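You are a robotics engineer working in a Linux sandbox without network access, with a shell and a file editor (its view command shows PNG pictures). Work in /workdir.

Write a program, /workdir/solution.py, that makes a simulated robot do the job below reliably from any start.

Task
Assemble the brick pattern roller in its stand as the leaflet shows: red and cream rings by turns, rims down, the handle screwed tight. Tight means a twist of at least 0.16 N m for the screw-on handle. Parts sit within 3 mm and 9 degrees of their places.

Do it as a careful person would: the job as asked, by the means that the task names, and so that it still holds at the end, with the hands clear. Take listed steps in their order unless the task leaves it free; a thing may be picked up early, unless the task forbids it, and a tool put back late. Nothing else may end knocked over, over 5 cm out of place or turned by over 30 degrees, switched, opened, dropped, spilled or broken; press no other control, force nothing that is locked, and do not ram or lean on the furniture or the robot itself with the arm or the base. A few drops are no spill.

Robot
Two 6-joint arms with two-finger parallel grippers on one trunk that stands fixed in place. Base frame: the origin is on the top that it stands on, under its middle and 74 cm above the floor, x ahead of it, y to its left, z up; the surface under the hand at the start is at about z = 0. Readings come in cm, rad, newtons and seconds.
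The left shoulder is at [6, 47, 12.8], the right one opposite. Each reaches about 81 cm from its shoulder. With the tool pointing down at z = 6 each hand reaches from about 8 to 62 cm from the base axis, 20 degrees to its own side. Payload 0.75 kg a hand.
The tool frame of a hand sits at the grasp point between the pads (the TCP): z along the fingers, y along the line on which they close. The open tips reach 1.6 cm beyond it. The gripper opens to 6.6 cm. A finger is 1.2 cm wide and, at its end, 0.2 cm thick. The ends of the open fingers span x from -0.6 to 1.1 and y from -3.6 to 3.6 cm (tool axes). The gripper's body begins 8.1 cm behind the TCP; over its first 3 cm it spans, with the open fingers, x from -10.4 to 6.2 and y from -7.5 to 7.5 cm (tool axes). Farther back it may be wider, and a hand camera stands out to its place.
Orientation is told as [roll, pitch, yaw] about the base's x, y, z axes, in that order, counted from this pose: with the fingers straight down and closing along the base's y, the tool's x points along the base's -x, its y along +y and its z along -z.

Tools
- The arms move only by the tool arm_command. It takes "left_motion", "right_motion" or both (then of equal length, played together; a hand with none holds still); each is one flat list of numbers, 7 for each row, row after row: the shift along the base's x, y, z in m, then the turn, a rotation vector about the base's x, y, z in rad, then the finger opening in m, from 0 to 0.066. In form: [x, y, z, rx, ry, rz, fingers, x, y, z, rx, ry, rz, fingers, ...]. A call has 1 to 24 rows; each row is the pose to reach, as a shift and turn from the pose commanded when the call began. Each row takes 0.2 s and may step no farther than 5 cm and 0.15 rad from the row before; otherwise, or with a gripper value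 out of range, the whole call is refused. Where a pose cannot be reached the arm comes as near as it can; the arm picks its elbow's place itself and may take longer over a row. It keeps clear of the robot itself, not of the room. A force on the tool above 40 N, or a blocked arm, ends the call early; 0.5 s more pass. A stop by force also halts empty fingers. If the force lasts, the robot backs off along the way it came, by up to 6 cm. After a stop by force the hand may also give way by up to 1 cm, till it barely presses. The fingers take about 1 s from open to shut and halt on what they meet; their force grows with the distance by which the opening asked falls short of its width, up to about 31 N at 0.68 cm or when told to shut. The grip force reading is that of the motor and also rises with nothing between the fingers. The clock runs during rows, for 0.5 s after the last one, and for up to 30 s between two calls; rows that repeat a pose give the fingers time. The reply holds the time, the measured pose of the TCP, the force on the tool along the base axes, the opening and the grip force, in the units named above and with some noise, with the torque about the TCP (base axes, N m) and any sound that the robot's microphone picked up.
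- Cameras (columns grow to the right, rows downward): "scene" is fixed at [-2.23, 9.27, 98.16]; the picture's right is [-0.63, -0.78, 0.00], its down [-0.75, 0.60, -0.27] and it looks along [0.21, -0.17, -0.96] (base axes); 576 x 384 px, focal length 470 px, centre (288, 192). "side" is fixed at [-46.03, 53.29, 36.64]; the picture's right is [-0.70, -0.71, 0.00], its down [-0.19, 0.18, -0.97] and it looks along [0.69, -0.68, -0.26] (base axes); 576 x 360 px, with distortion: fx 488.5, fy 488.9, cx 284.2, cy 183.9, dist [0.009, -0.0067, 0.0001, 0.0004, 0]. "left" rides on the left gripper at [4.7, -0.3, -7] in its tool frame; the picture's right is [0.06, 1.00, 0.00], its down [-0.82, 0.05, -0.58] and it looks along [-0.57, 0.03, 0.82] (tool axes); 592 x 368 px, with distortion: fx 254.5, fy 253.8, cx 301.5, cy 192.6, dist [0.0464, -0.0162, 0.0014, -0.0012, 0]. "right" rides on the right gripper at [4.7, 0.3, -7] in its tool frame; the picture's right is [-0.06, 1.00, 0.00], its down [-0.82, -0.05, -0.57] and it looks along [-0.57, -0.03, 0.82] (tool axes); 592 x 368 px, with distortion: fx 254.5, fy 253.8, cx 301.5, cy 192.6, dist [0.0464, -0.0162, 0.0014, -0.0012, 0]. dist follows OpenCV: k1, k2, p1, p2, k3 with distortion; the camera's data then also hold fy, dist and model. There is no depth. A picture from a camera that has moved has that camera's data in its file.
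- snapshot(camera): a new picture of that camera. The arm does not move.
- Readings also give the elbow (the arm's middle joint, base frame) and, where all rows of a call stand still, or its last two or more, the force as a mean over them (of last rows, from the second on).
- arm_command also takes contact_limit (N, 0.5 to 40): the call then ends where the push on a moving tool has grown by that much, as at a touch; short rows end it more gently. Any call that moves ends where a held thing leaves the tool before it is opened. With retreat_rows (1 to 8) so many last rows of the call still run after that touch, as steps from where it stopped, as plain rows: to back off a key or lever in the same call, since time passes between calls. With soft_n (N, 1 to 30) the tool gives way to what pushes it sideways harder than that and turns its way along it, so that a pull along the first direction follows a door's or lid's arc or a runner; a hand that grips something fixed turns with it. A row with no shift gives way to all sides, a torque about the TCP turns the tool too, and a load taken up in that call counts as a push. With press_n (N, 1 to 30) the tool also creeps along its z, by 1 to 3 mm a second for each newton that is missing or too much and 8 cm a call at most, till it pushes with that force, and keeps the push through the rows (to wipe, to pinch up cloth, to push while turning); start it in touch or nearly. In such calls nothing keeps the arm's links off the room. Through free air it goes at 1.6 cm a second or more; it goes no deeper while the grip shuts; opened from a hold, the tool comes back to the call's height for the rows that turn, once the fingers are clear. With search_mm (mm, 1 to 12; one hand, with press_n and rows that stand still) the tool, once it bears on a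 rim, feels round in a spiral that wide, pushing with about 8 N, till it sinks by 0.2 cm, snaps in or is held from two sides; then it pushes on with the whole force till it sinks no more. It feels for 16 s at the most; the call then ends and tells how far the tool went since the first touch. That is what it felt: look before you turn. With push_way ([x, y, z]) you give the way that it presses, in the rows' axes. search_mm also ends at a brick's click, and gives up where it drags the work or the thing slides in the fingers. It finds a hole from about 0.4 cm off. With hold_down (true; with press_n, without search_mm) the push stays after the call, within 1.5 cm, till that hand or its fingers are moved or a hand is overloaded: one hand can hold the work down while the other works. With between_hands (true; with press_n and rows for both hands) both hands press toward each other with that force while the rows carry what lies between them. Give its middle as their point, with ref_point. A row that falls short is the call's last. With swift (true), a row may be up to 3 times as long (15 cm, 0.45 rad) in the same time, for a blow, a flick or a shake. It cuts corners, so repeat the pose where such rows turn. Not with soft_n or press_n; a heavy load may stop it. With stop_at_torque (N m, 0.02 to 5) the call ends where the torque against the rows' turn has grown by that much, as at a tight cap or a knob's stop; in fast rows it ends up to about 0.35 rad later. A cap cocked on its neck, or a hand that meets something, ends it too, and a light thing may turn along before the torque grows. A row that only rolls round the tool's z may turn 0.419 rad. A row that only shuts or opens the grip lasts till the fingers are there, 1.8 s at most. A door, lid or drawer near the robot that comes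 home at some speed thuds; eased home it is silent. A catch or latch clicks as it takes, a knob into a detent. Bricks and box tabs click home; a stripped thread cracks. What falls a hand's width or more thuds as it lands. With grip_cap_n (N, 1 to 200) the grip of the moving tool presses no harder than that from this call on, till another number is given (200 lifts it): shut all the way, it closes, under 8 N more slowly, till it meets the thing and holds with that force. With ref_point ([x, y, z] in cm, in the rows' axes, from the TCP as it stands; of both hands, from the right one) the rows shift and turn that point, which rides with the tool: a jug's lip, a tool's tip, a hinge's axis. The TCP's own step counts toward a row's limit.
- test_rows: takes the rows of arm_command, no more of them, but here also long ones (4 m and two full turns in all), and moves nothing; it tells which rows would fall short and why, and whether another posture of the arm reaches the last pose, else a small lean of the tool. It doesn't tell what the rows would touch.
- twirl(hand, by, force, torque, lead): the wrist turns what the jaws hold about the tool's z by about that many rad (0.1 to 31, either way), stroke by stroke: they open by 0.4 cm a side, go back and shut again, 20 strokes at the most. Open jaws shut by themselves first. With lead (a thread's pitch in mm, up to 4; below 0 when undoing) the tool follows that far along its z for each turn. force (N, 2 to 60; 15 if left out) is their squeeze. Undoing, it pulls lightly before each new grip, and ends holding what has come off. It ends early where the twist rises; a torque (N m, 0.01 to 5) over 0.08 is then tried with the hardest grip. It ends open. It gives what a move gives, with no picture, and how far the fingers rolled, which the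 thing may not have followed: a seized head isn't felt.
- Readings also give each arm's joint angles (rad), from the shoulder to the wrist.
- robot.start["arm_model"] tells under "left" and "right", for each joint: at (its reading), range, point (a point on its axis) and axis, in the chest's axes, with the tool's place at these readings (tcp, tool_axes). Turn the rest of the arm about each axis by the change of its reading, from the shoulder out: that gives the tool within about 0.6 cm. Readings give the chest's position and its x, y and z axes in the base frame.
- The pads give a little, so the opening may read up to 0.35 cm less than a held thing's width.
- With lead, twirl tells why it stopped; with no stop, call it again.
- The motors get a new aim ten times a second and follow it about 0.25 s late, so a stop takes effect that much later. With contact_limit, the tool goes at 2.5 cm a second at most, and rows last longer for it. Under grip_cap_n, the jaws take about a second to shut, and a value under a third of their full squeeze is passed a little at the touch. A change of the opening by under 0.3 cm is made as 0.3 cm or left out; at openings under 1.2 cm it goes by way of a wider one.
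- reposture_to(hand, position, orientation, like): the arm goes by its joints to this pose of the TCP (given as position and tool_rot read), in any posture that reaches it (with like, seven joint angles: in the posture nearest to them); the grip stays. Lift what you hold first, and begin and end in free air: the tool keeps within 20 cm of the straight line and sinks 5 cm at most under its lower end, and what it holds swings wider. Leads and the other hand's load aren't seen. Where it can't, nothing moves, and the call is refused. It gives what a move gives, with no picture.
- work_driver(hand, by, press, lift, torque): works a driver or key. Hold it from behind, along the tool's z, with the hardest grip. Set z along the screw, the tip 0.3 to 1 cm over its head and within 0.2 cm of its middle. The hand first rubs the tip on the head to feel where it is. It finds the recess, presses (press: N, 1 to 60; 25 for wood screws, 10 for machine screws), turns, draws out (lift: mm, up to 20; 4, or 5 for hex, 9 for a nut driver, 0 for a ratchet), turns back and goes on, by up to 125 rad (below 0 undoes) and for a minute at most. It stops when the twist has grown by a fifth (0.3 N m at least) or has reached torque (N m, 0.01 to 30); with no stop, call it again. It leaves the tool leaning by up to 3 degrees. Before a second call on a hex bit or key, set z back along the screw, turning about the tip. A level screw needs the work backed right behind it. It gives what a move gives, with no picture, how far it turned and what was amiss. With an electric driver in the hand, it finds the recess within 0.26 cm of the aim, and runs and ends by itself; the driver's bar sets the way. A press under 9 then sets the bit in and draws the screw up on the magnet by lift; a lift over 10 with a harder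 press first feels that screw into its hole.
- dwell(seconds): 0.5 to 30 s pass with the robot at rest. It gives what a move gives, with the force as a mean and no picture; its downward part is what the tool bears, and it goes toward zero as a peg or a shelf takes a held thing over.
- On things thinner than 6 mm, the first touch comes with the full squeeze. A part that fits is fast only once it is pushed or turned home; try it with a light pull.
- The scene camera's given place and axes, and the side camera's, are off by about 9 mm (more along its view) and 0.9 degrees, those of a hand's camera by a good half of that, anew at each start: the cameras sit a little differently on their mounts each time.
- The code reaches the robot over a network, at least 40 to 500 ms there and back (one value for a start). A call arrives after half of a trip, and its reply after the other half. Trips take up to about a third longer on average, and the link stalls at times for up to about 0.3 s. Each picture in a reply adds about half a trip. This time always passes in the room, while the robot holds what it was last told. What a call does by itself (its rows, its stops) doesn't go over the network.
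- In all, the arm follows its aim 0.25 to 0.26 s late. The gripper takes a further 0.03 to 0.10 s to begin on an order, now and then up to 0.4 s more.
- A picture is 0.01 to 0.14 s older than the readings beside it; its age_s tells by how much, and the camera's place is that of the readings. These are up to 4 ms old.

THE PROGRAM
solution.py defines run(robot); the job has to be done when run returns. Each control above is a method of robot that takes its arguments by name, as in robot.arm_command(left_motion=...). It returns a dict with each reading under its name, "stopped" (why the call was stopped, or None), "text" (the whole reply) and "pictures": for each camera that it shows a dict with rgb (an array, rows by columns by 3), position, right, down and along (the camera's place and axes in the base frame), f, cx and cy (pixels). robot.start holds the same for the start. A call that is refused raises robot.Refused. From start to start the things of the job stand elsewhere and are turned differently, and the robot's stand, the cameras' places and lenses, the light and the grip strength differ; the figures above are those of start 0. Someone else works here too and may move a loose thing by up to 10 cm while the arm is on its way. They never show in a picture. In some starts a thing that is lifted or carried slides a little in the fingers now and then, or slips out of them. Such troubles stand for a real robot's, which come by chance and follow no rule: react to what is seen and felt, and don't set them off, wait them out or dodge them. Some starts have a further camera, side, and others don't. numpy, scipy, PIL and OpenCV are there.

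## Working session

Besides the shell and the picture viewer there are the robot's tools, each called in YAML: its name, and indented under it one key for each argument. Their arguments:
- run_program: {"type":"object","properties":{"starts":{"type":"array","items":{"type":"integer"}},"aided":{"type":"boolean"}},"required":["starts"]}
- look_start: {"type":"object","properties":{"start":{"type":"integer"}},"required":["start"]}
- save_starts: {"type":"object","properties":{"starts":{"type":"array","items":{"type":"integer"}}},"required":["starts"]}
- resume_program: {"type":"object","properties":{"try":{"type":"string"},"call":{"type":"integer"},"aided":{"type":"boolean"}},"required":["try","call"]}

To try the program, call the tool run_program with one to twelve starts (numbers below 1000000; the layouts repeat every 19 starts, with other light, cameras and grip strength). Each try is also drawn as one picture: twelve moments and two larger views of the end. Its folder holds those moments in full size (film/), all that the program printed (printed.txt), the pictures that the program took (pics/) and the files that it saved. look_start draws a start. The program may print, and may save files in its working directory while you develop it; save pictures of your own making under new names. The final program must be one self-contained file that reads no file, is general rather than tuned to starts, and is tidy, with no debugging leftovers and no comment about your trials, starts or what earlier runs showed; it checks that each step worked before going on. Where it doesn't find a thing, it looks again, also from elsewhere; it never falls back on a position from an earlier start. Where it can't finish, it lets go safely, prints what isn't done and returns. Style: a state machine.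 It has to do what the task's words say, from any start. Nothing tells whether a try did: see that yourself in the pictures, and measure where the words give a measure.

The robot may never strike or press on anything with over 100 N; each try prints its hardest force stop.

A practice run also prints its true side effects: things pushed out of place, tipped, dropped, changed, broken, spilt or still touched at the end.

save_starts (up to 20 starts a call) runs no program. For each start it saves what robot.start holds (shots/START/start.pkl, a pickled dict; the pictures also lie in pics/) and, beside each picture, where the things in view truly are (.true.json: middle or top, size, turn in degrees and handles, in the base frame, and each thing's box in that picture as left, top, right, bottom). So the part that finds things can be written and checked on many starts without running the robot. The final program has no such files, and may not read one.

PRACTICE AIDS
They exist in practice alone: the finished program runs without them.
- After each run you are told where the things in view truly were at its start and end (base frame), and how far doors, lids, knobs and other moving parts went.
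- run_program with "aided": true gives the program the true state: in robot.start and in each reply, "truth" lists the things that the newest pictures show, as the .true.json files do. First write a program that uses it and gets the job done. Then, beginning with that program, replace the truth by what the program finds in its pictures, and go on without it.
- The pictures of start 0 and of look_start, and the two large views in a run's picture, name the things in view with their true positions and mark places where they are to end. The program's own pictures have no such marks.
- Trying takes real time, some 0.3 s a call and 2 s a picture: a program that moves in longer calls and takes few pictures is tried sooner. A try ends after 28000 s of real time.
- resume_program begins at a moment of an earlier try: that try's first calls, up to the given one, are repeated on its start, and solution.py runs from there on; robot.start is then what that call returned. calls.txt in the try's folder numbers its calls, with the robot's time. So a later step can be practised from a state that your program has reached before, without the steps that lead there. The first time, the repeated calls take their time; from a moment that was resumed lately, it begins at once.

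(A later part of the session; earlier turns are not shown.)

```bash
cd /workdir; cat src/job.py | sed -n 1,330p
```

```text
from planner import *

STEPS = [AXLE, DISC] + 3 * [RED_RING, CREAM_RING] + [DISC, HANDLE]
PATIENCE = 16         # setbacks allowed for one part,
SAME_HOLD = 6         # and with one hold of it, before it is laid down and taken anew
DEAR = 12             # a plan that costs more is too cramped: the part is first laid down elsewhere
LOOSE = np.array((0.4, 0.4, 0.4, 0.02, 0.02, 0.03))
UNSEEN = np.array((0.35, 0.35, 0.15, 0.03, 0.03, 0.06))    # doubt about the held part's place beside the work (cm, rad),
SEEN = np.array((0.12, 0.12, 0.12, 0.015, 0.015, 0.025))   # before and after a look at them both
OUTLIER = 20          # the chi square beyond which a sight is left out
SEATED = 0.35         # a part that is seen higher above its seat than this is not on it (cm)
PLAY = list(itertools.product((0, -0.025, 0.025), repeat=2))    # how the axle may lean in its socket (rad)
ROUND_BY = 1.1        # how far round the work the free hand goes for a second view (rad)
THREAD = 0.55         # how high above its seat the handle rests on the stud (cm)
FIRST_TURN = 0.8      # how far it is turned before the hand first lets go (rad)
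PULL = 0.45           # how far at least it is then lifted to see that it holds (cm)
TIGHT = 0.30          # twist to reach (N m): the 0.16 asked for, and a margin for the wrist's friction
MOST_TURNS = 9        # the thread has about six
PUSH = 0.35           # how far below the handle the hand aims while it turns it (cm)

# Where a hand looks on its tour: the share of the way from its board to the stand, cm farther ahead,
# and the hand's lean sideways, lean forward, roll and distance.
TOUR = [(0.2, 0, (0, 0, 0, 30)), (0.2, 0, (0.35, -0.2, 0.9, 27)), (-0.4, 16, (0, 0, 0, 30)), (0.0, 14, (0, -0.1, 0, 30)),
        (0.7, 14, (0, 0, 0, 30)), (0.5, 0, (-0.35, 0.1, -0.9, 29)), (0.9, 0, (0, 0.4, 0, 30)), (0.9, 0, (0.3, 0, -0.7, 27)),
        (0.6, 0, (-0.3, -0.2, 0.6, 27))]


def fuse(sights):
    """The best step from several measured ones with their information, leaving out one that is far from the
    rest. Gives it with its doubt sideways (cm), and whether all agree."""
    options = []
    for left_out in range(-1, len(sights)):
        rest = [sight for k, sight in enumerate(sights) if k != left_out]
        scatter = np.linalg.inv(sum(information for _, information in rest) + 0.01 * np.eye(6))
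        best = scatter @ sum((information @ step for step, information in rest), np.zeros(6))
        misfit = sum((step - best) @ information @ (step - best) for step, information in rest)
        options.append((misfit + OUTLIER * (left_out >= 0), best, np.sqrt(np.trace(scatter[:2, :2])), left_out < 0))
    log('  misfits', np.array([option[0] for option in options]))  # DEV
    return min(options, key=lambda option: option[0])[1:]


class Job:
    """The state machine. Each state is a method that returns the name of the next state."""

    def __init__(self, robot):
        self.link = Link(robot)
        self.arms = [Arm(self.link, "left"), Arm(self.link, "right")]
        self.world = World(self.arms)
        self.survey, self.planner = Survey(self.world), Planner(self.world)
        self.done, self.released, self.threaded, self.twist, self.setbacks = 0, False, False, 0.0, []
        self.arm, self.plan, self.shifting, self.part, self.turn = self.arms[0], None, False, None, 0.0
        self.setbacks_when_taken = 0
        self.roller = self.watched_from = self.scene_pose = self.aside = self.stroke_end = self.stroke = None

    @property
    def tight(self):
        return self.twist > TIGHT

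    def run(self, state="get_bearings"):
        while state:
            state = stunt(self, state); checkpoint(self, state)  # DEV
            try:
                state = getattr(self, state)()
            except (ArithmeticError, LookupError, ValueError) as error:
                log(_tb.format_exc().replace('\n', ' | '))  # DEV
                retry = "get_bearings" if self.scene_pose is None else "set_down" if self.arm.load else "look_round"
                state = "report" if state == "give_up" else self.trouble("a measurement failed (%s)" % error, retry)

    def trouble(self, what, state):
        """Note a setback, and name the state that deals with it."""
        arm = self.arm
        if arm.load and not arm.holding:
            what = "the %s slipped out of the fingers" % arm.load.kind.name
            state = "check" if norm((arm.tool @ arm.hold - self.seat()[0])[:2, 3]) < 2 else "look_round"
            self.let_go()
        print("Setback: %s." % what)
        self.setbacks.append(what)
        arm.shunned.append(arm.posture)
        log('TROUBLE', what, '->', state)  # DEV
        return state if len(self.setbacks) <= PATIENCE else "give_up"

    # Looking round

    def park(self, arm):
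        return np.abs(arm.posture - PARKED).max() < 0.15 or self.world.travel(arm, PARKED)

    def view(self, arm, target, wish, **options):
        """A list of the view (arm, joint readings, picture) of a point, if the arm gets there. After setbacks it
        looks from a little elsewhere each time."""
        wish = wish + CHANCE.normal(size=4) * (0.15, 0.15, 0.4, 1.5) * (len(self.setbacks) > 1)
        posture = self.world.viewpoint(arm, target, wish, floor=LOOKING_FLOOR)
        arm.opening = OPEN
        if posture is None or not self.world.travel(arm, posture, LOOKING_FLOOR):
            return []
        return [(arm, arm.reading, arm.picture(**options))]

    def tour(self, arm, **options):
        board = min(self.world.all(BOARD), key=lambda t: norm(t.pose[:3, 3] - arm.chain.shoulder))
        ends = np.array([board.pose[:3, 3], self.world.one(STAND).pose[:3, 3]])
        views = []
        for share, ahead, wish in TOUR:
            views += self.view(arm, (1 - share, share) @ ends + (ahead, 0, 0), wish, **options)
        self.park(arm)
        return views

    def overview(self, finder):
        """Have the finder look at the scene camera's picture, and if that fails, also at pictures from the free
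        hands. Gives the scene's picture if it succeeds."""
        for arm in (self.arm, self.world.mate(self.arm)):
            self.park(arm)
        scene = self.link.picture("scene")
        if self.scene_pose is not None:
            scene.pose = self.scene_pose
        if finder([scene]):
            return scene
        pictures = [scene]
        for arm in (arm for arm in self.arms if arm.load is None):
            for share in (0.4, 0.1):
                target = np.array([22, share * arm.chain.shoulder[1], 0])
                pictures += [picture for _, _, picture in self.view(arm, target, (0, 0, 0, 40))]
            self.park(arm)
        return scene if finder(pictures) else None

    def get_bearings(self):
        """Find the furniture and calibrate the arms and the cameras on it."""
        for arm in self.arms if not self.setbacks else ():
            arm.slide(raised(arm.tool, 4))
            arm.swing(PARKED)
            arm.find_waist_limit()
        scene = self.overview(self.survey.furniture)
        if scene is None:
            return self.trouble("the boards or the stand are not to be seen", "get_bearings")
        views = [view for arm in self.arms for view in self.tour(arm, hide_fingers=False)]
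        dump('survey', dict(start=self.link.robot.start))  # DEV
        if not Calibration(self.world).run(views):
            return self.trouble("the hands' cameras showed too little", "get_bearings")
        align(scene, self.world.all(BOARD, STAND), (1, 1, 1, 0.015, 0.015, 0.015))
        self.scene_pose = scene.pose
        return self.take_stock([picture for _, _, picture in views], scene)

    def look_round(self):
        """Find everything anew."""
        before, work = self.world.one(STAND).pose, self.work()[1:]
        scene = self.overview(self.survey.furniture)
        for thing in work:
            thing.pose = self.world.one(STAND).pose @ inv(before) @ thing.pose
        self.world.things += [thing for thing in work if thing not in self.world.things]
        if scene is None:
            return self.trouble("the boards or the stand are not to be seen", "look_round")
        pictures = [picture for arm in self.arms for _, _, picture in self.tour(arm)]
        for thing in self.world.all(BOARD, STAND):
            pose = best_fit(nearest(pictures, thing) + [scene], thing.shape, thing.pose, np.array(FLAT), tries=4)[0]
            if thing.kind is STAND:
                self.move_work(pose)
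            thing.pose = pose
        return self.take_stock(pictures, scene)

    def take_stock(self, pictures, scene):
        """Find the loose parts. For those that the tour didn't show, look where the scene camera suggests."""
        self.survey.leaflet(pictures + [scene])
        self.survey.holder(pictures)
        missing = self.survey.parts(pictures, STEPS[self.done + self.threaded:], WORK_AREA)
        for kind in dict.fromkeys(missing):
            for pose in self.survey.guesses([scene], kind, 2 + len(self.setbacks) // 2, WHOLE_TABLE):
                if not self.survey.vacant(Thing(kind, pose)):
                    continue
                arm = min(self.arms, key=lambda arm: norm(pose[:3, 3] - arm.chain.shoulder))
                self.park(self.world.mate(arm))
                for roll in (-0.5, 0.5):
                    pictures += [picture for _, _, picture in self.view(arm, pose[:3, 3], (0, 0, roll, 26))]
        missing = self.survey.parts(pictures, missing, WHOLE_TABLE)
        compare(self)  # DEV
        return "check" if self.released and STEPS[self.done] in missing else "choose"

    def find_stand(self):
        """Find the stand anew, with the part still in the hand."""
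        def finder(pictures):
            stands = self.survey.plates(pictures, STAND, 1, self.world.all(BOARD))
            for stand in stands:
                self.move_work(stand.pose)
            return bool(stands)

        return "carry" if self.overview(finder) else self.trouble("the stand is not to be seen", "find_stand")

    # The work

    def work(self):
        """The stand and what is mounted on it."""
        return [self.world.one(STAND)] + [self.roller] * bool(self.done) + [self.part] * self.threaded

    def move_work(self, pose):
        """Take note of a new pose of the stand."""
        shift = pose @ inv(self.world.one(STAND).pose)
        for thing in self.work():
            thing.pose = shift @ thing.pose

    def seat(self):
        """The pose in which the next part is to sit, and how high above it the part is clear of the work."""
        if not self.done:
            return self.world.one(STAND).pose @ frame(SOCKET_FLOOR * UP), SOCKET_TOP - SOCKET_FLOOR
        height = COLLAR_TOP + sum(kind.height for kind in STEPS[1:self.done])
        return self.roller.pose @ frame(height * UP), AXLE.height - height

    def routes(self):
        """The poses [station, route] that the next part may go through: above the work, then seated, and for
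        the handle a first turn."""
        (seat, clear), handle = self.seat(), STEPS[self.done] is HANDLE
        turns = np.arange(24) * np.pi / 12 if handle else np.arange(4) * QUARTER
        stations = [(clear + 3, 0), (0, 0)] + [(0, -FIRST_TURN)] * handle
        return np.array([seat @ upright(0, 0, height, turns + turn) for height, turn in stations])

    # Taking a part

    def choose(self):
        """Choose the next part, the hand for it and the hold."""
        if self.threaded:
            return "take_handle"
        kind = STEPS[self.done]
        parts = self.world.all(kind)
        plans = [self.planner.transfer(part, HOLDS[kind], self.routes()) for part in parts]
        self.released, self.shifting = False, not any(plan.cost < (np.inf if self.setbacks else DEAR) for plan in plans)
        if self.shifting:
            plans = [self.planner.transfer(part, SHIFTING_HOLDS[kind]) for part in parts]
        if not any(np.isfinite(plan.cost) for plan in plans):
            return self.trouble("no %s is within sight and reach" % kind.name, "look_round")
        self.plan = min(plans, key=lambda plan: plan.cost)
        return "pick"

    def reach(self, plan):
        """Bring the open fingers round a part, looking at it twice on the way, and shut them. None if that
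        worked, else the state to go on in."""
        arm, part = plan.arm, plan.part
        log('plan', part.kind.name, '%.1f' % plan.cost, arm.side, 'lean', round(np.degrees(np.arccos(-plan.hold[2, 2]))), part.pose[:3, 3], plan.posture)  # DEV
        self.arm, self.part, arm.grasp, arm.opening = arm, part, plan.grasp, plan.grasp.opening
        mate = self.world.mate(arm)
        if not ((mate.load or self.park(mate)) and self.world.travel(arm, plan.posture)):
            return self.trouble("the way to the %s is blocked" % part.kind.name, "look_round")
        for back in (2.5, 0):
            before, picture = part.pose, arm.picture()
            merit = self.survey.confirm(picture, part)
            log('look', part.kind.name, '%.2f %.2f' % (merit, part.support), step_between(before, part.pose))  # DEV
            show('pick', picture, (part.shape, part.pose, self.world.screens(part))); compare(self, [part])  # DEV
            lost = merit < (0.7 if mate.load else 0.9)    # held out by the other hand, it is in its own shade
            if lost or abs(step_between(before, part.pose)[5]) > 0.25:
                arm.back_off(2.5 - back)
                return self.trouble("the %s is not as it was seen" % part.kind.name, "look_round" if lost else "choose")
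            goal = part.pose @ inv(plan.hold) @ frame(-back * UP)
            if not arm.settle(goal, 0.3, goal @ frame(-UP)):
                arm.shunned += 4 * [arm.posture]
                arm.back_off(APPROACH - back)
                return self.trouble("the fingers did not get round the " + part.kind.name, "choose")
        log('at grasp', step_between(part.pose @ inv(plan.hold), arm.tool))  # DEV
        arm.grip(0)
        log('gripped', arm.width)  # DEV
        if not plan.grasp.fits(arm.width, plan.hold):
            arm.grip(plan.grasp.opening)
            arm.back_off(APPROACH)
            return self.trouble("the fingers missed the %s" % part.kind.name, "look_round")
        arm.hold = inv(arm.tool) @ part.pose
        return None

    def pick(self):
        failure = self.reach(self.plan)
        if failure:
            return failure
        arm, part, (seat, clear) = self.arm, self.part, self.seat()
        offset, arm.load = (inv(seat) @ part.pose)[:3, 3], part
        arm.slide(raised(arm.tool, max(LIFT, (clear + 1.5 - offset[2]) * (norm(offset[:2]) < 2))))
        return "inspect"

    def inspect(self):
        """See that the part is in the fingers, and for a ring, which way up."""
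        part, picture, self.setbacks_when_taken = self.part, self.look_at_load(), len(self.setbacks)
        compare(self, [part])  # DEV
        if picture is None:
            return self.trouble("the %s is not to be seen in the fingers" % part.kind.name, "set_down")
        if self.shifting:
            return self.trouble("the %s lay awkwardly" % part.kind.name, "set_down")
        if part.kind in (RED_RING, CREAM_RING) and rim_up(picture, part):
            return self.trouble("the %s lay rim up" % part.kind.name, "turn_over")
        return "carry"

    def turn_over(self):
        """Pass the ring to the other hand, which takes it from its far side."""
        giver, ring = self.arm, self.part
        plan, offer = self.planner.passing(giver)
        if not (np.isfinite(plan.cost) and self.park(plan.arm) and self.world.travel(giver, offer) and giver.holding):
            return self.trouble("the %s could not be held out" % ring.kind.name, "set_down")
        ring.pose = giver.tool @ giver.hold @ OVERTURNED
        failure, self.arm = self.reach(plan), giver
        if failure:
            return self.trouble("the %s could not be passed on" % ring.kind.name, "set_down")
        self.let_go()
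        self.arm, plan.arm.load = plan.arm, ring
        return "inspect"

    def look_at_load(self):
        """Take a picture and see in it how the part lies in the fingers. None if it doesn't show the part."""
        arm, part = self.arm, self.part
        picture = arm.picture()
        arm.square_up()
        guess, spread = arm.tool @ arm.hold, np.repeat((0.2, 0.05), 3)
        pose, support, _ = seek([picture], part.shape, guess, spread)
        if support < 0.65 and part.kind not in WASHERS:    # a long part may have slid far along its axis
            slid = max((best_fit([picture], part.shape, guess @ frame(share * part.kind.height * UP), spread, tries=4)
                        for share in np.linspace(-0.3, 0.15, 14)), key=lambda found: found[1])
            log('slid? %.2f %.2f' % (support, slid[1]), step_between(guess, slid[0]))  # DEV
            pose, support = slid[:2] if slid[1] > support + 0.1 else (pose, support)
        log('in hand %.2f' % support, step_between(arm.hold, inv(arm.tool) @ pose), 'width', arm.width)  # DEV
        if support < 0.5: show('hand', picture, (part.shape, pose))  # DEV
        if support < 0.3 or not arm.holding:
            return None
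        part.pose, arm.hold = pose, inv(arm.tool) @ pose
        return picture

    def set_down(self):
        """Lay the held part on a free place, from which it can be taken to the work if there is one."""
        if self.lay_aside():
            return "choose"
        return self.trouble("the %s could not be laid down" % self.part.kind.name, "set_down")

    def lay_aside(self):
        arm, part, routes = self.arm, self.part, self.planner.spots(self.part)
        costs, postures = self.planner.route(arm, routes)
        standing = routes[1, :, 2, 2] > 0.9
        costs += 0.05 * apart(routes[1], part.pose) + 10 * standing * (part.kind is AXLE)
        options = []
        for route in CHANCE.permutation(np.flatnonzero(costs < costs.min() + 4))[:80]:
            part.pose = routes[1, route]
            onward = self.planner.transfer(part, HOLDS[part.kind], self.routes())
```

```bash
cd /workdir; cat src/job.py | sed -n 330,640p
```

```text
            onward = self.planner.transfer(part, HOLDS[part.kind], self.routes())
            options.append((costs[route] + min(onward.cost, 100), route))
        log('spots', routes.shape[1], len(options), sorted(options)[:3], routes[1, min(options)[1]][:3, 2:].T if options else '')  # DEV
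        if not (options and self.park(self.world.mate(arm)) and self.world.travel(arm, postures[0, min(options)[1]])):
            return False
        self.look_at_load()
        part.pose = routes[1, min(options)[1]]
        arm.slide(part.pose @ inv(arm.hold), free=False)
        self.let_go()
        return True

    def let_go(self):
        self.arm.load = None
        self.arm.grip(self.arm.grasp.opening)
        self.arm.back_off(4)

    # Putting it on

    def carry(self):
        """Take the part to above the work, and the other hand to where it can watch."""
        arm, routes = self.arm, self.routes()
        costs, postures = self.planner.route(arm, routes)
        log('route', costs.min())  # DEV
        if costs.min() > DEAR or len(self.setbacks) >= self.setbacks_when_taken + SAME_HOLD:
            return self.trouble("the %s can't be put on as it is held" % self.part.kind.name, "set_down")
        self.turn = yaw_of(inv(self.seat()[0]) @ routes[1, costs.argmin()])
        above = postures[0, costs.argmin()]
        near = np.abs(above - arm.posture).max() < 0.5
        if not ((near or self.park(self.world.mate(arm))) and self.world.travel(arm, above)):
            return self.trouble("the way to the stand is blocked", "find_stand")
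        self.watch(postures[:, costs.argmin()])
        return "insert"

    def watch(self, postures, round_by=0.0):
        """Take the free hand to where it sees the work from the side, clear of some postures of the other."""
        watcher, (seat, clear) = self.world.mate(self.arm), self.seat()
        wish = (0, 0.5, 0, 24) + CHANCE.normal(size=4) * (0.15, 0.15, 0.3, 1) * (len(self.setbacks) > 1)
        posture = self.world.viewpoint(watcher, raised(seat, clear - 1)[:3, 3], wish, round_by, floor=7, other=postures)
        watcher.opening, self.watched_from = OPEN, round_by
        if posture is not None and np.abs(posture - watcher.posture).max() > 0.1:
            self.world.travel(watcher, posture)

    def side_picture(self):
        picture = self.world.mate(self.arm).picture()
        for hull in Fingers(self.arm.width).hulls():
            picture.block(carry(self.arm.tool, hull), 3)
        return picture

    def find_work(self, picture):
        """Fit the roller, or the bare stand, in one picture: its pose, its support and its information."""
        stand, screen = self.world.one(STAND), (self.part.shape, self.part.pose)
        whole = stand.shape.joined(self.roller.shape, SOCKET_FLOOR) if self.done else stand.shape
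        pose, support, information = seek([picture], whole, stand.pose, LOOSE, [screen])
        log('  work %.2f' % support, step_between(stand.pose, pose))  # DEV
        self.shown = [(whole, pose, [screen])]  # DEV
        if self.done:
            pose, _, information = fit([picture], self.roller.shape, pose @ inv(stand.pose) @ self.roller.pose,
                                       (0.1, 0.1, 0.1, 0.015, 0.015, 0.03), [(stand.shape, pose), screen])
        return pose, support, information

    def sight(self, picture):
        """A list of the step from where the held part should be beside the work to where it is, with its
        information, if a picture shows both."""
        work, part = self.work()[-1], self.part
        pose, support, information = self.find_work(picture)
        expected = pose @ inv(work.pose) @ part.pose
        held, borne, own = seek([picture], part.shape, expected, LOOSE, [(work.shape, pose)])
        lever, ray = adjoint(inv(expected) @ pose), np.r_[(inv(expected) @ picture.pose)[:3, 3], 0, 0, 0]
        scatter = (np.linalg.inv(own) + lever @ np.linalg.inv(information) @ lever.T + np.outer(ray, ray) * 0.02 ** 2
                   + np.diag(np.repeat((0.05, 0.012), 3) ** 2))
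        log('  sight %.2f %.2f' % (support, borne), step_between(expected, held), np.sqrt(np.diag(scatter)))  # DEV
        show('sight', picture, *self.shown, (part.shape, held, [(work.shape, pose)]))  # DEV
        return [(step_between(expected, held), np.linalg.inv(scatter))] if support > 0.45 and borne > 0.35 else []

    def sight_work(self, expectation, own):
        """Place the work anew from what is expected, the holding hand's own picture and one from the free hand;
        where that leaves doubt, or after setbacks, it also looks from another side. False if they don't show the work."""
        arm, part = self.arm, self.part
        sights = [expectation] + self.sight(own) + self.sight(self.side_picture())
        step, doubt, agreed = fuse(sights)
        if doubt > 0.14 or not agreed or len(self.setbacks) > 1:
            self.watch([arm.posture, arm.chain.posture(self.tool_at(0), arm.posture)], ROUND_BY - self.watched_from)
            sights += self.sight(self.side_picture())
            step, doubt, _ = fuse(sights)
        if len(sights) < 2 or doubt > 1 or not arm.holding:
            return False
        self.move_work(frame(-part.pose[:3, :3] @ step[:3]) @ self.world.one(STAND).pose)
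        arm.hold = arm.hold @ frame(rotation=rot(step[3:]))
        log('fused', step, '%.2f' % doubt, 'offset', self.offset()); compare(self, [part, self.work()[-1]])  # DEV
        return True

    def tool_at(self, height, aside=(0, 0, 0)):
        return frame(aside) @ self.seat()[0] @ upright(0, 0, height, self.turn) @ inv(self.arm.hold)

    def offset(self):
        """Where the held part is from its seat, in the seat's axes."""
        return step_between(self.seat()[0] @ upright(0, 0, 0, self.turn), self.arm.tool @ self.arm.hold)

    def insert(self):
        """Line the part up over the work by sight.

        At a touch the hand gives way forward, so it aims a little short; after setbacks also a little off at random.
        """
        arm, name, clear = self.arm, self.part.kind.name, self.seat()[1]
        short = 0.015 * (arm.hold[:3, 2] @ arm.hold[:3, 3]) * arm.tool[:3, 2]
        self.aside = (short + CHANCE.normal(size=3) * 0.1 * (len(self.setbacks) > 1)) * (1, 1, 0)
        for gap, spread in ((1.4, UNSEEN), (0.8, SEEN)):
            before, own = arm.hold, self.look_at_load()
            if own is None:
                return self.trouble("the %s is not to be seen in the fingers" % name, "set_down")
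            if not self.sight_work((step_between(arm.hold, before), np.diag(1 / spread ** 2)), own):
                return self.trouble("the work is not to be seen below the " + name, "find_stand")
            if not arm.settle(self.tool_at(clear + gap, self.aside), 0.1):
                return self.trouble("the %s met something above the work" % name, "carry")
        return "start_thread" if self.part.kind is HANDLE else "lower"

    def lift_off(self, what):
        """Lift the part clear of the work for another try."""
        self.arm.slide(raised(self.arm.tool, self.seat()[1] + 3 - self.offset()[2]), free=False)
        return self.trouble("the %s %s" % (self.part.kind.name, what), "carry")

    def lower(self):
        """Lower the part step by step while it follows. The axle is let go only once it is seen in its socket."""
        arm, clear, push = self.arm, self.seat()[1], 0.0
        heights = np.r_[clear - np.array([0.3, 0.8, 1.4, 2.0]), np.arange(clear - 3, 0.5, -1.5), 0]
        for height in np.unique(heights.clip(0))[::-1]:
            arm.slide(self.tool_at(height - push, self.aside * (height > clear - 1)), free=False)
            reached = self.offset()[2]
            push = np.clip(push + 0.7 * (reached - height), -0.4, 0.4)
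            log('  lower %.1f' % height, self.offset(), self.link.readings[arm.side + '_wrist_force'])  # DEV
            if not arm.holding or reached > max(height + 0.55, clear - 1.6):
                return self.lift_off("did not go on")
            if reached > height + 0.6:
                break
        if self.part.kind is AXLE:
            offset = self.look_for_mounted(clear - 1.5)
            if offset is None or offset[2, 3] > clear - 1.5:
                return self.lift_off("is not to be seen in its socket")
        self.let_go()
        return "check"

    def find_mounted(self):
        """Look from the side for the part on the work. Gives its pose in the seat's frame, if it is there."""
        part, (seat, clear), picture = self.part, self.seat(), self.side_picture()
        work, part.pose = self.work()[bool(self.done)], seat @ upright(0, 0, 0, self.turn)
        pose, seen, _ = self.find_work(picture)
        picture.pose, screens, found = work.pose @ inv(pose) @ picture.pose, [(work.shape, work.pose)], []
        for height, lean in itertools.product(np.arange(0, clear + 0.3, 0.2), PLAY if part.kind is AXLE else [(0, 0)]):
            guess = seat @ upright(0, 0, height, self.turn)
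            pose, support, _ = fit([picture], part.shape, guess, (0.04, 0.04, 0.15, 0.025, 0.025, 0.1), screens,
                                   (4, 3, 2, 2), guess @ frame(rotation=rot((*lean, 0))))
            merit = part.kind.merit(support, [picture], pose, screens)
            found.append((merit - 0.05 * ((inv(seat) @ pose)[2, 3] > SEATED), pose))
        merit, part.pose = max(found, key=lambda item: item[0])
        _last[0] = picture  # DEV
        log('check', part.kind.name, '%.2f %.2f %.2f' % (seen, merit, found[0][0]), (inv(seat) @ part.pose)[:3, 3], 'tilt %.1f' % np.degrees(tilt_of(inv(seat) @ part.pose)))  # DEV
        show('check', picture, (work.shape, work.pose, [(part.shape, part.pose)]), (part.shape, part.pose, screens)); compare(self, [part, work])  # DEV
        return inv(seat) @ part.pose if seen > 0.35 and merit > 0.8 else None

    def look_for_mounted(self, height):
        """Like find_mounted, but unless the part is seen below a height over its seat, also from another side."""
        for round_by in (self.watched_from, ROUND_BY - self.watched_from):
            self.watch([self.arm.posture], round_by)
            offset = self.find_mounted()
            if offset is not None and offset[2, 3] < height:
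                break
        return offset

    def check(self):
        """See whether the part that was let go is in its place."""
        part, seat, self.released = self.part, self.seat()[0], True
        offset = self.look_for_mounted(SEATED + THREAD * (part.kind is HANDLE and not self.tight))
        if offset is None:
            return self.trouble("the %s is not to be seen on the work" % part.kind.name, "look_round")
        self.released = False
        self.world.things = [thing for thing in self.world.things if thing is not part] + [part]
        if part.kind is HANDLE:
            self.threaded = True
            return "take_handle" if not self.tight else "finish" if offset[2, 3] < SEATED else "give_up"
        if offset[2, 3] > SEATED:
            self.plan, self.shifting = self.planner.transfer(part, HOLDS[part.kind], self.routes()), False
            remedy = "pick" if np.isfinite(self.plan.cost) else "check"
            return self.trouble("the %s is stuck on its way" % part.kind.name, remedy)
        part.pose = seat
        if self.done:
            self.roller.shape = self.roller.shape.joined(part.shape, (inv(self.roller.pose) @ seat)[2, 3])
            self.world.things.remove(part)
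        else:
            self.roller = part
        self.done, self.setbacks = self.done + 1, []
        null_merit(self)  # DEV
        for arm in self.arms:
            arm.shunned.clear()
        return "choose"

    # Screwing the handle on

    def arc(self, end, start, stop, push):
        """Postures that turn the held handle between two angles, counted from a pose of it."""
        postures = [self.arm.posture]
        for turn in np.linspace(start, stop, int(abs(stop - start) / 0.095) + 2)[1:]:
            postures.append(self.arm.chain.posture(end @ upright(0, 0, -push, turn) @ inv(self.arm.hold), postures[-1]))
        return postures[1:]

    def start_thread(self):
        """Set the handle on the stud and give it a first turn. It is let go only if it holds in a light pull."""
        arm, (seat, clear) = self.arm, self.seat()
        for height in (clear + 0.2, THREAD - PUSH - 0.15):
            arm.slide(self.tool_at(height, self.aside), free=False)
            log('  lower %.1f' % height, self.offset(), self.link.readings[arm.side + '_wrist_force'])  # DEV
        if norm(self.offset()[:2]) > 0.5:
            return self.lift_off("missed the stud")
        resting = seat @ upright(0, 0, THREAD, self.turn)
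        if not (arm.follow(self.arc(resting, 0, -FIRST_TURN, PUSH + 0.15), free=False) and self.pull()):
            arm.follow(self.arc(resting, self.offset()[5], 0.2, 0), free=False)
            return self.lift_off("did not take the thread")
        self.turn -= FIRST_TURN
        log('  turned', self.offset(), self.link.readings[arm.side + '_wrist_force']); self.side_picture(); compare(self, [self.part, self.roller])  # DEV
        self.let_go()
        return "check"

    def pull(self):
        """Whether the roller is seen to come along when the handle is lifted a little."""
        arm, start, before = self.arm, self.arm.tool, self.find_work(self.side_picture())[0]
        for height in (0.7, 1.0, 1.3):
            if arm.tool[2, 3] - start[2, 3] < PULL:
                arm.slide(raised(start, height), free=False)
        picture, lift = self.side_picture(), arm.tool[2, 3] - start[2, 3]
        fits = [fit([picture], self.roller.shape, raised(before, height), (0.1, 0.1, 0.08, 0.02, 0.02, 0.03),
                    reaches=(3, 2, 2)) for height in np.linspace(0, lift, 5)]
        rise = max(fits, key=lambda found: found[1])[0][2, 3] - before[2, 3]
        log('  pull %.2f %.2f' % (lift, rise), np.array([f[1] for f in fits]), self.link.readings[arm.side + '_wrist_force']); compare(self, [self.part, self.roller])  # DEV
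        arm.slide(raised(start, -0.1), free=False)
        return rise > 0.4 * lift > 0

    def take_handle(self):
        """Take the handle anew, with the hand and the hold that turn it best."""
        handle = self.part
        plan, end, self.stroke = self.planner.strokes(handle)
        if not np.isfinite(plan.cost):
            return self.trouble("neither hand can turn the handle", "look_round")
        handle.pose = upright(*handle.pose[:3, 3], end + self.stroke - (end + self.stroke - yaw_of(handle.pose)) % QUARTER)
        first = plan.arm.chain.posture(handle.pose @ inv(plan.hold) @ frame(-APPROACH * UP), plan.posture)
        failure = self.reach(plan._replace(posture=first))
        if failure:
            return failure
        middle = handle.kind.height / 2 * UP
        self.arm.hold, self.stroke_end = plan.hold, upright(*(carry(handle.pose, [middle])[0] - middle), end)
        return "screw"

    def angle(self):
        """How much of a stroke is left."""
        return self.stroke / 2 + wrap(yaw_of(inv(self.stroke_end) @ self.arm.tool @ self.arm.hold) - self.stroke / 2)

    def screw(self):
        """Turn the handle stroke by stroke, and in small steps once the twist rises, till it is tight."""
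        arm, angle, turned, small_steps, idle = self.arm, self.angle(), 0.0, 0, [0.0]
        while turned < 2 * np.pi * MOST_TURNS and small_steps < 20 and not self.tight:
            if angle < 0.03:
                arm.grip(arm.grasp.opening)
                arm.follow(self.arc(self.stroke_end, angle, self.stroke - 0.1, 0))
                arm.settle(self.stroke_end @ upright(0, 0, 0, self.stroke) @ inv(arm.hold), 0.35)
                arm.grip(0)
                angle = self.stroke
                if not arm.grasp.fits(arm.width, arm.hold):
                    break
            goal = max(0, angle - (0.05 if small_steps else QUARTER / 6))
            limit = {} if small_steps else {"stop_at_torque": 0.16}
            free = arm.follow(self.arc(self.stroke_end, angle, goal, PUSH), free=False, **limit)
            goal = goal if free else self.angle()
            turned, angle, twist = turned + angle - goal, goal, arm.twist / arm.hold[2, 2]
            self.twist = twist - np.median(idle)
            small_steps = (small_steps + 1) * (not free or self.twist > 0.1)
            idle += [twist] * (not small_steps)
            log('stroke %.2f turns %.2f' % (angle, turned / 2 / np.pi), free, 'twist %.3f rise %.3f' % (twist, self.twist), step_between(self.stroke_end @ upright(0, 0, 0, angle), arm.tool @ arm.hold), arm.width, self.link.readings[arm.side + '_wrist_force']); truths(self)  # DEV
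        self.let_go()
        self.turn = yaw_of(inv(self.seat()[0]) @ self.stroke_end) + angle
        return "check" if self.tight else self.trouble("the handle did not come tight", "check")

    # Ending

    def finish(self):
        for arm in (self.arm, self.world.mate(self.arm)):
            self.park(arm)
        print("The roller is assembled, and its handle is tightened to %.2f N m." % self.twist)

    def give_up(self):
        """Lay down what is held, on a free place or else where it was taken, and draw back."""
        arm = self.arm
        if arm.load and not self.lay_aside() and self.world.travel(arm, self.plan.posture):
            arm.back_off(-APPROACH)
        if not arm.opening:
            self.let_go()
        for arm in (arm, self.world.mate(arm)):
            self.park(arm)
        return "report"

    def report(self):
        left = ", ".join(kind.name for kind in STEPS[self.done + self.threaded:]) or "nothing"
        reason = self.setbacks[-1] if self.setbacks else "the handle is not seated"
        print("Stopped: %s. Still to be put on: %s. The handle is not screwed home." % (reason, left))


def run(robot):
    Job(robot).run()
```

```bash
cd /workdir; cat src/survey.py
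```

```text
from world import *

WORK_AREA = (-7, 58, -46, 46)
WHOLE_TABLE = (-12, 66, -62, 62)
LOOKING_FLOOR = 16.5
FLAT = (1.0, 1.0, 0.3, 0.02, 0.02, 0.15)


class Calibration:
    """Finds the arms' joint offsets and camera mounts from pictures of the fingers, the boards and the stand."""

    def __init__(self, world):
        self.arms, self.marks, self.sightings = world.arms, world.all(BOARD, STAND), []
        self.mounts, self.places = [arm.mount for arm in self.arms], np.array([t.pose for t in self.marks])
        arm_spread = [0.03, 0.015, 0.015, 0.07, 0.04, 0.07, 0.5, 0.5, 0.7, 0.012, 0.012, 0.012]
        self.spread = np.array(2 * arm_spread + len(self.marks) * [3, 3, 0.08, 0.002, 0.002, 0.1])
        self.values = np.zeros(len(self.spread))

    def run(self, views):
        """Calibrate from views (arm, joint readings, picture), whose pictures get their true poses. False if
        they show too little."""
        for arm in self.arms:
            if not self.find_fingers(arm, [picture for owner, _, picture in views if owner is arm]):
                return False
        self.solve()
        for view in views:
            self.sight(*view, roughly=True)
            self.solve()
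        for _ in range(2):
            del self.sightings[len(self.arms):]
            seen = [self.sight(*view) for view in views]
            self.solve()
        for arm, reading, picture in views:
            picture.pose = arm.chain.tool(reading + arm.offsets) @ arm.mount
        log('calibration', seen, np.round(self.errors, 1), self.values)  # DEV
        return all(sum(count for count, view in zip(seen, views) if view[0] is arm) >= 6 for arm in self.arms)

    def note(self, arm, reading, mark, seen, information, play):
        """Keep the pose of a mark (-1: the fingers) as the camera saw it; play is the camera's own (cm, rad)."""
        to_mark = adjoint(inv(seen))
        scatter = np.linalg.inv(information) + to_mark @ np.diag(np.repeat(play, 3) ** 2) @ to_mark.T
        self.sightings.append((self.arms.index(arm), reading, mark, seen, np.linalg.cholesky(np.linalg.inv(scatter)).T))

    def find_fingers(self, arm, pictures):
        """The fingers are what stays dark in all of a camera's pictures."""
        if len(pictures) < 4:
            return False
        light = np.median([picture.tone.mean(2) for picture in pictures], 0)
        grey = 255 * ramp(light / np.median(light[:len(light) // 3]), 0.55, 0.85)
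        silhouette, fingers = Picture(dict(pictures[0].data, rgb=np.dstack(3 * [grey]))), Fingers(arm.width)
        for picture in pictures + [silhouette]:
            picture.pose = arm.mount
        found = []
        for _ in range(4):
            guess = fingers.pattern.polish([silhouette], np.eye(4), (0.6, 0.6, 0.9, 0.003, 0.003, 0.003),
                                           (0.5, 0.4, 0.3, 0.2, 0.15, 0.12), 600)[0]
            found.append(fit([silhouette], fingers, guess, (0.3, 0.3, 0.3, 0.02, 0.02, 0.02)))
        tool, support, information = fit(pictures, fingers, max(found, key=lambda item: item[1])[0],
                                         (0.5, 0.5, 0.5, 0.05, 0.05, 0.05), reaches=(3, 2, 2))
        log('fingers', arm.side, [round(f[1], 2) for f in found], round(support, 2), tool[:3, 3])  # DEV
        self.note(arm, arm.reading, -1, inv(arm.mount) @ tool, information, (0.01, 0.002))
        for picture in pictures:
            for hull in fingers.hulls():
                picture.block(carry(tool, hull), 3)
        return support > 0.55

    def sight(self, arm, reading, picture, roughly=False):
        """Note the marks that a picture shows, and tell how many they are."""
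        picture.pose, before = arm.chain.tool(reading + arm.offsets) @ arm.mount, len(self.sightings)
        spread = np.repeat((0.4, 0.012), 3)
        if roughly:
            align(picture, self.marks, (1.2, 1.2, 1.0, 0.05, 0.05, 0.06))
        for index, mark in enumerate(self.marks):
            pose, support, information = fit([picture], mark.shape, mark.pose, spread, reaches=(8, 6, 4, 3, 2, 2))
            if support > 0.45:
                gained = information - np.diag(0.98 / spread ** 2)
                self.note(arm, reading, index, inv(picture.pose) @ pose, gained, (0.1, 0.003))
        return len(self.sightings) - before

    def solve(self):
        sides, readings, marks, seen, weights = (np.array(column) for column in zip(*self.sightings))

        def misfits(values):
            tools, mounts = np.zeros_like(seen), np.zeros_like(seen)
            for k, arm in enumerate(self.arms):
                own = values[12 * k:12 * k + 12]
                tools[sides == k] = arm.chain.tool(readings[sides == k] + own[:6])
                mounts[sides == k] = nudge(self.mounts[k], own[6:])
            poses = np.where((marks < 0)[:, None, None], tools, nudge(self.places, values[24:].reshape(-1, 6))[marks])
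            errors = (weights @ step_between(seen, inv(tools @ mounts) @ poses)[..., None])[..., 0]
            size = (errors ** 2).sum(1, keepdims=True) / 16 + 1e-9
            return np.r_[(errors * np.sqrt(np.log1p(size) / size)).ravel(), values / self.spread]

        result = least_squares(misfits, self.values, x_scale=self.spread, ftol=1e-4, max_nfev=30)
        self.values = result.x
        self.errors = norm(result.fun[:-len(self.values)].reshape(-1, 6))  # DEV
        for k, arm in enumerate(self.arms):
            own = self.values[12 * k:12 * k + 12]
            arm.offsets, arm.mount = own[:6], nudge(self.mounts[k], own[6:])
        for mark, pose in zip(self.marks, nudge(self.places, self.values[24:].reshape(-1, 6))):
            mark.pose = pose


def align(picture, marks, spread):
    """Correct a picture's pose so that the marks lie where it shows them."""
    pattern = Pattern(*[mark.kind.pattern.placed(inv(picture.pose) @ mark.pose) for mark in marks])
    tries = [pattern.polish([picture], picture.pose, spread, (2.5, 2, 1.5, 1.1, 0.8, 0.6, 0.4, 0.3), 500) for _ in range(2)]
    moved = max(tries, key=lambda found: found[1])[0]
    picture.pose = picture.pose @ inv(moved) @ picture.pose


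def lying(heading, tilt=QUARTER + 0.09, height=1.75):
    """The pose of the axle or the handle when it lies or leans, with the middle of its wood over the origin."""
    return frame(height * UP, about_z(heading) @ about_y(tilt)) @ frame(-2.5 * UP)


def resting(kind):
    """The ways in which a loose part may be at rest over the origin, each as a list of poses."""
    ways = [[np.eye(4)]]
    if kind not in WASHERS:
        ways.append([lying(heading) for heading in np.arange(32) * np.pi / 16])
    if kind is AXLE:
        ways.append([lying(heading, tilt, 2.5) for tilt in (0.55, 0.7, 0.85, 1.0) for heading in np.arange(-3, 4) * 0.15])
    return ways


def nearest(pictures, thing, count=4):
    """The few pictures that show a thing best; none in which it is far off or mostly hidden."""
    points = carry(thing.pose, thing.shape.points[::5])
    shown = [p.free[p.index(p.project(carry(inv(p.pose), points)))].mean() / apart(p.pose, thing.pose) for p in pictures]
    return [pictures[k] for k in np.argsort(shown)[::-1][:count] if shown[k] > 0.018]


def rim_up(picture, ring):
    """Whether a near picture shows a ring with its rim on top."""
    spread = np.repeat((0.3, 0.05), 3)
    usual, turned = (best_fit([picture], shape, ring.pose, spread)[1] for shape in (ring.kind.shape, RIM_UP))
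    log('rim', ring.kind.name, np.array([usual, turned]))  # DEV
    return turned > usual


class Survey:
    """Finds the things in pictures."""

    def __init__(self, world):
        self.world = world

    def search(self, pictures, kind, poses, gap, count, spread):
        """The likeliest poses of a kind among many, refined, as (merit, pose), best first."""
        found = []
        for pose in peaks(poses, kind.pattern.score(pictures, poses, gap), count, max(2.5, 0.5 * kind.radius)):
            pose, score = kind.pattern.polish(pictures, pose, spread, gap * np.array([1, 0.7, 0.5, 0.4]), 150)
            found.append((score, pose))
        return sorted(found, key=lambda item: -item[0])

    def plates(self, pictures, kind, count, taken=()):
        """Up to count boards or stands that the pictures show, apart from some things already taken."""
        step, yaws = (2.0, np.arange(18) * 0.175) if kind is BOARD else (1.5, np.arange(6) * 0.262)
        poses, found, things = places(WORK_AREA, step, [0], yaws), [], []
        for score, pose in self.search(pictures, kind, poses, 0.8 * step, 5, (1, 1, 0, 0, 0, 0.1)):
            pose, support, _ = fit(pictures, kind.shape, pose, (1, 1, 0.01, 0.001, 0.001, 0.1))
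            found.append((score + support, pose))
        log(kind.name, [(round(m, 2), p[:2, 3]) for m, p in found])  # DEV
        for merit, pose in sorted(found, key=lambda item: -item[0]):
            if merit > 0.6 and all(apart(pose, t.pose) > 12 for t in things + list(taken)):
                things.append(Thing(kind, pose))
        return things[:count]

    def furniture(self, pictures):
        """Start the world anew with both boards, the stand and the leaflet. False if one is missing."""
        boards = self.plates(pictures, BOARD, 2)
        things = boards + self.plates(pictures, STAND, 1, boards)
        if len(things) < 3:
            return False
        self.world.things = things + self.world.all(LEAFLET)
        return self.leaflet(pictures)

    def leaflet(self, pictures):
        beyond = max(t.pose[0, 3] for t in self.world.all(BOARD)) + 8
        poses = places((beyond, beyond + 30, -35, 35), 1.0, [0], np.arange(-5, 6) * 0.05) @ LEAFLET_ON_TABLE
        found = []
        for score, pose in self.search(pictures, LEAFLET, poses, 1.1, 4, (0.7, 0.5, 0.3, 0.01, 0.02, 0.01)):
            pose, support, _ = fit(pictures, LEAFLET.shape, pose, (1, 0.5, 0.5, 0.02, 0.03, 0.02))
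            found.append((score + support + LEAFLET.pattern.score(pictures, pose[None], 3.0)[0], pose))
        log('leaflet', [(round(m, 2), p[:3, 3]) for m, p in found])  # DEV
        if found:
            self.world.things = [t for t in self.world.things if t.kind is not LEAFLET]
            self.world.things.append(Thing(LEAFLET, max(found, key=lambda item: item[0])[1]))
        return bool(found)

    def holder(self, pictures):
        """Find the block that is fixed on one of the boards."""
        poses = [board.pose @ upright(0, 0, 0, turn) @ HOLDER_ON_BOARD
                 for board in self.world.all(BOARD) for turn in (0, np.pi)]
        fits = [fit(pictures, HOLDER.shape, pose, (0.2, 0.2, 0.1, 0.005, 0.005, 0.02)) for pose in poses]
        log('holder', [round(f[1], 2) for f in fits])  # DEV
        self.world.things = [t for t in self.world.things if t.kind is not HOLDER]
        self.world.things.append(Thing(HOLDER, max(fits, key=lambda found: found[1])[0]))

    def coloured(self, pictures, kind, poses):
        """Those of the poses at which the pictures mostly have the colour of a kind, and no known thing is."""
        inner, vote = carry(poses, [(1.5, 0, kind.height) if kind in WASHERS else (0, 0, 3.0)])[:, 0], 0
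        for picture in pictures:
            at = picture.index(picture.project(carry(inv(picture.pose), inner)))
            vote = vote + picture.free[at] * (picture.suits(at, int(kind.pattern.rows[0, 8])) - 0.35)
        middles = carry(poses[vote > 0], [(0, 0, kind.height / 2 + 0.3)])[:, 0]
        return poses[vote > 0][self.world.distance(middles, tuple(self.world.all(BOARD))) > 0]

    def refine(self, pictures, thing, spread, tries=8):
        """Fit a part, whatever its turn about its axis. Gives how well the pictures bear it out (0 to 2)."""
        others = self.world.screens(thing)
        pose = best_fit(pictures, thing.shape, thing.pose, np.r_[spread, 0.3], others, tries)[0]
        turned = [fit(pictures, thing.shape, pose @ upright(0, 0, 0, turn), (0.1, 0.1, 0.1, 0.02, 0.02, 0.2),
                      others, (3, 2, 2)) for turn in np.arange(-3, 3) * QUARTER / 6]
        pose = max(turned, key=lambda found: found[1])[0]
        turn = upright(0, 0, 0, yaw_of(inv(thing.pose) @ pose))
        doubt = np.r_[np.full(3, max(spread[:3])), spread[3:], 0.5]
        thing.pose, support, _ = fit(pictures, thing.shape, thing.pose @ turn, doubt, others, (3, 2, 2), pose)
        thing.support = support  # DEV
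        return thing.kind.merit(support, pictures, thing.pose, others)

    def confirm(self, picture, thing):
        """Fit a part in a near picture, where it is thought to be or else round there. Gives the merit."""
        guess, found = thing.pose, []
        for spread, tries in (((0.3, 0.3, 0.3, 0.04, 0.04), 8), ((0.7, 0.7, 0.5, 0.08, 0.08), 36)):
            thing.pose = guess
            found.append((self.refine([picture], thing, spread, tries), thing.pose))
            if found[-1][0] > 1.25:
                break
        merit, thing.pose = max(found, key=lambda item: item[0])
        return merit

    def guesses(self, pictures, kind, count, region):
        """Rough poses in which the pictures may show parts of a kind."""
        spots = places(region, 0.8, [0], [0])
        spots[:, 2, 3] = self.world.ground(spots[:, :3, 3])
        poses = [holder.pose @ frame(HOLDER_FLOOR * UP) for holder in self.world.all(HOLDER) if kind is AXLE]
        for way in resting(kind):
            likely = np.vstack([self.coloured(pictures, kind, spots @ pose) for pose in way])
            poses += [pose for _, pose in self.search(pictures, kind, likely, 0.7, count, (0.4, 0.4, 0.4, 0.08, 0.08, 0))]
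        return poses

    def candidates(self, pictures, kind, count, region):
        """Likely parts of a kind, each with its merit. That is less for one that isn't upright, seems to hang in
        the air or to be sunk in, or shows in one picture only."""
        spread, tries = ((0.3, 0.3, 0.3, 0.12, 0.12), 6) if kind in WASHERS else ((0.5, 0.5, 1.0, 0.12, 0.12), 14)
        for thing in (Thing(kind, pose) for pose in self.guesses(pictures, kind, count + 3, region)):
            best = nearest(pictures, thing)
            if best:
                merit, points = self.refine(best, thing, spread, tries), carry(thing.pose, thing.shape.points)
                ground = self.world.ground(points)
                gap = abs((points[:, 2] - ground).min())
                thing.pose = raised(thing.pose, max(0, ground.min() - points[:, 2].min()))
                thing.raw = merit, gap, len(best)  # DEV
                doubt = 0.2 * ramp(tilt_of(thing.pose), 0.1, 0.3) + 0.3 * ramp(gap, 0.4, 1.2) + 0.15 * (len(best) == 1)
                yield merit - doubt, thing

    def vacant(self, thing):
        """Whether no known part is where a thing is."""
        core = carry(thing.pose, np.outer(np.linspace(0.2, 0.8, 5) * thing.kind.height, UP))
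        return all(t.shape.distance(carry(inv(t.pose), core)).min() > 0.3 for t in self.world.all(AXLE, HANDLE, *WASHERS))

    def parts(self, pictures, kinds, region):
        """Add to the world the parts of the listed kinds that the pictures show. Gives the missing kinds."""
        found = [item for kind in dict.fromkeys(kinds) for item in self.candidates(pictures, kind, kinds.count(kind), region)]
        self.found = found  # DEV
        missing = list(kinds)
        for merit, thing in sorted(found, key=lambda item: -item[0] - 0.2 * (item[1].kind is AXLE)):
            ok = 0  # DEV
            if thing.kind in missing and merit > 0.8 and self.vacant(thing):
                missing.remove(thing.kind)
                self.world.things.append(thing)
                ok = 1  # DEV
            if merit > 0.7: log('  part', '*' * ok, thing.kind.name, '%.2f %.2f' % (merit, thing.support), np.round(thing.pose[:3, 3], 1), round(np.degrees(tilt_of(thing.pose))))  # DEV
        return missing
```

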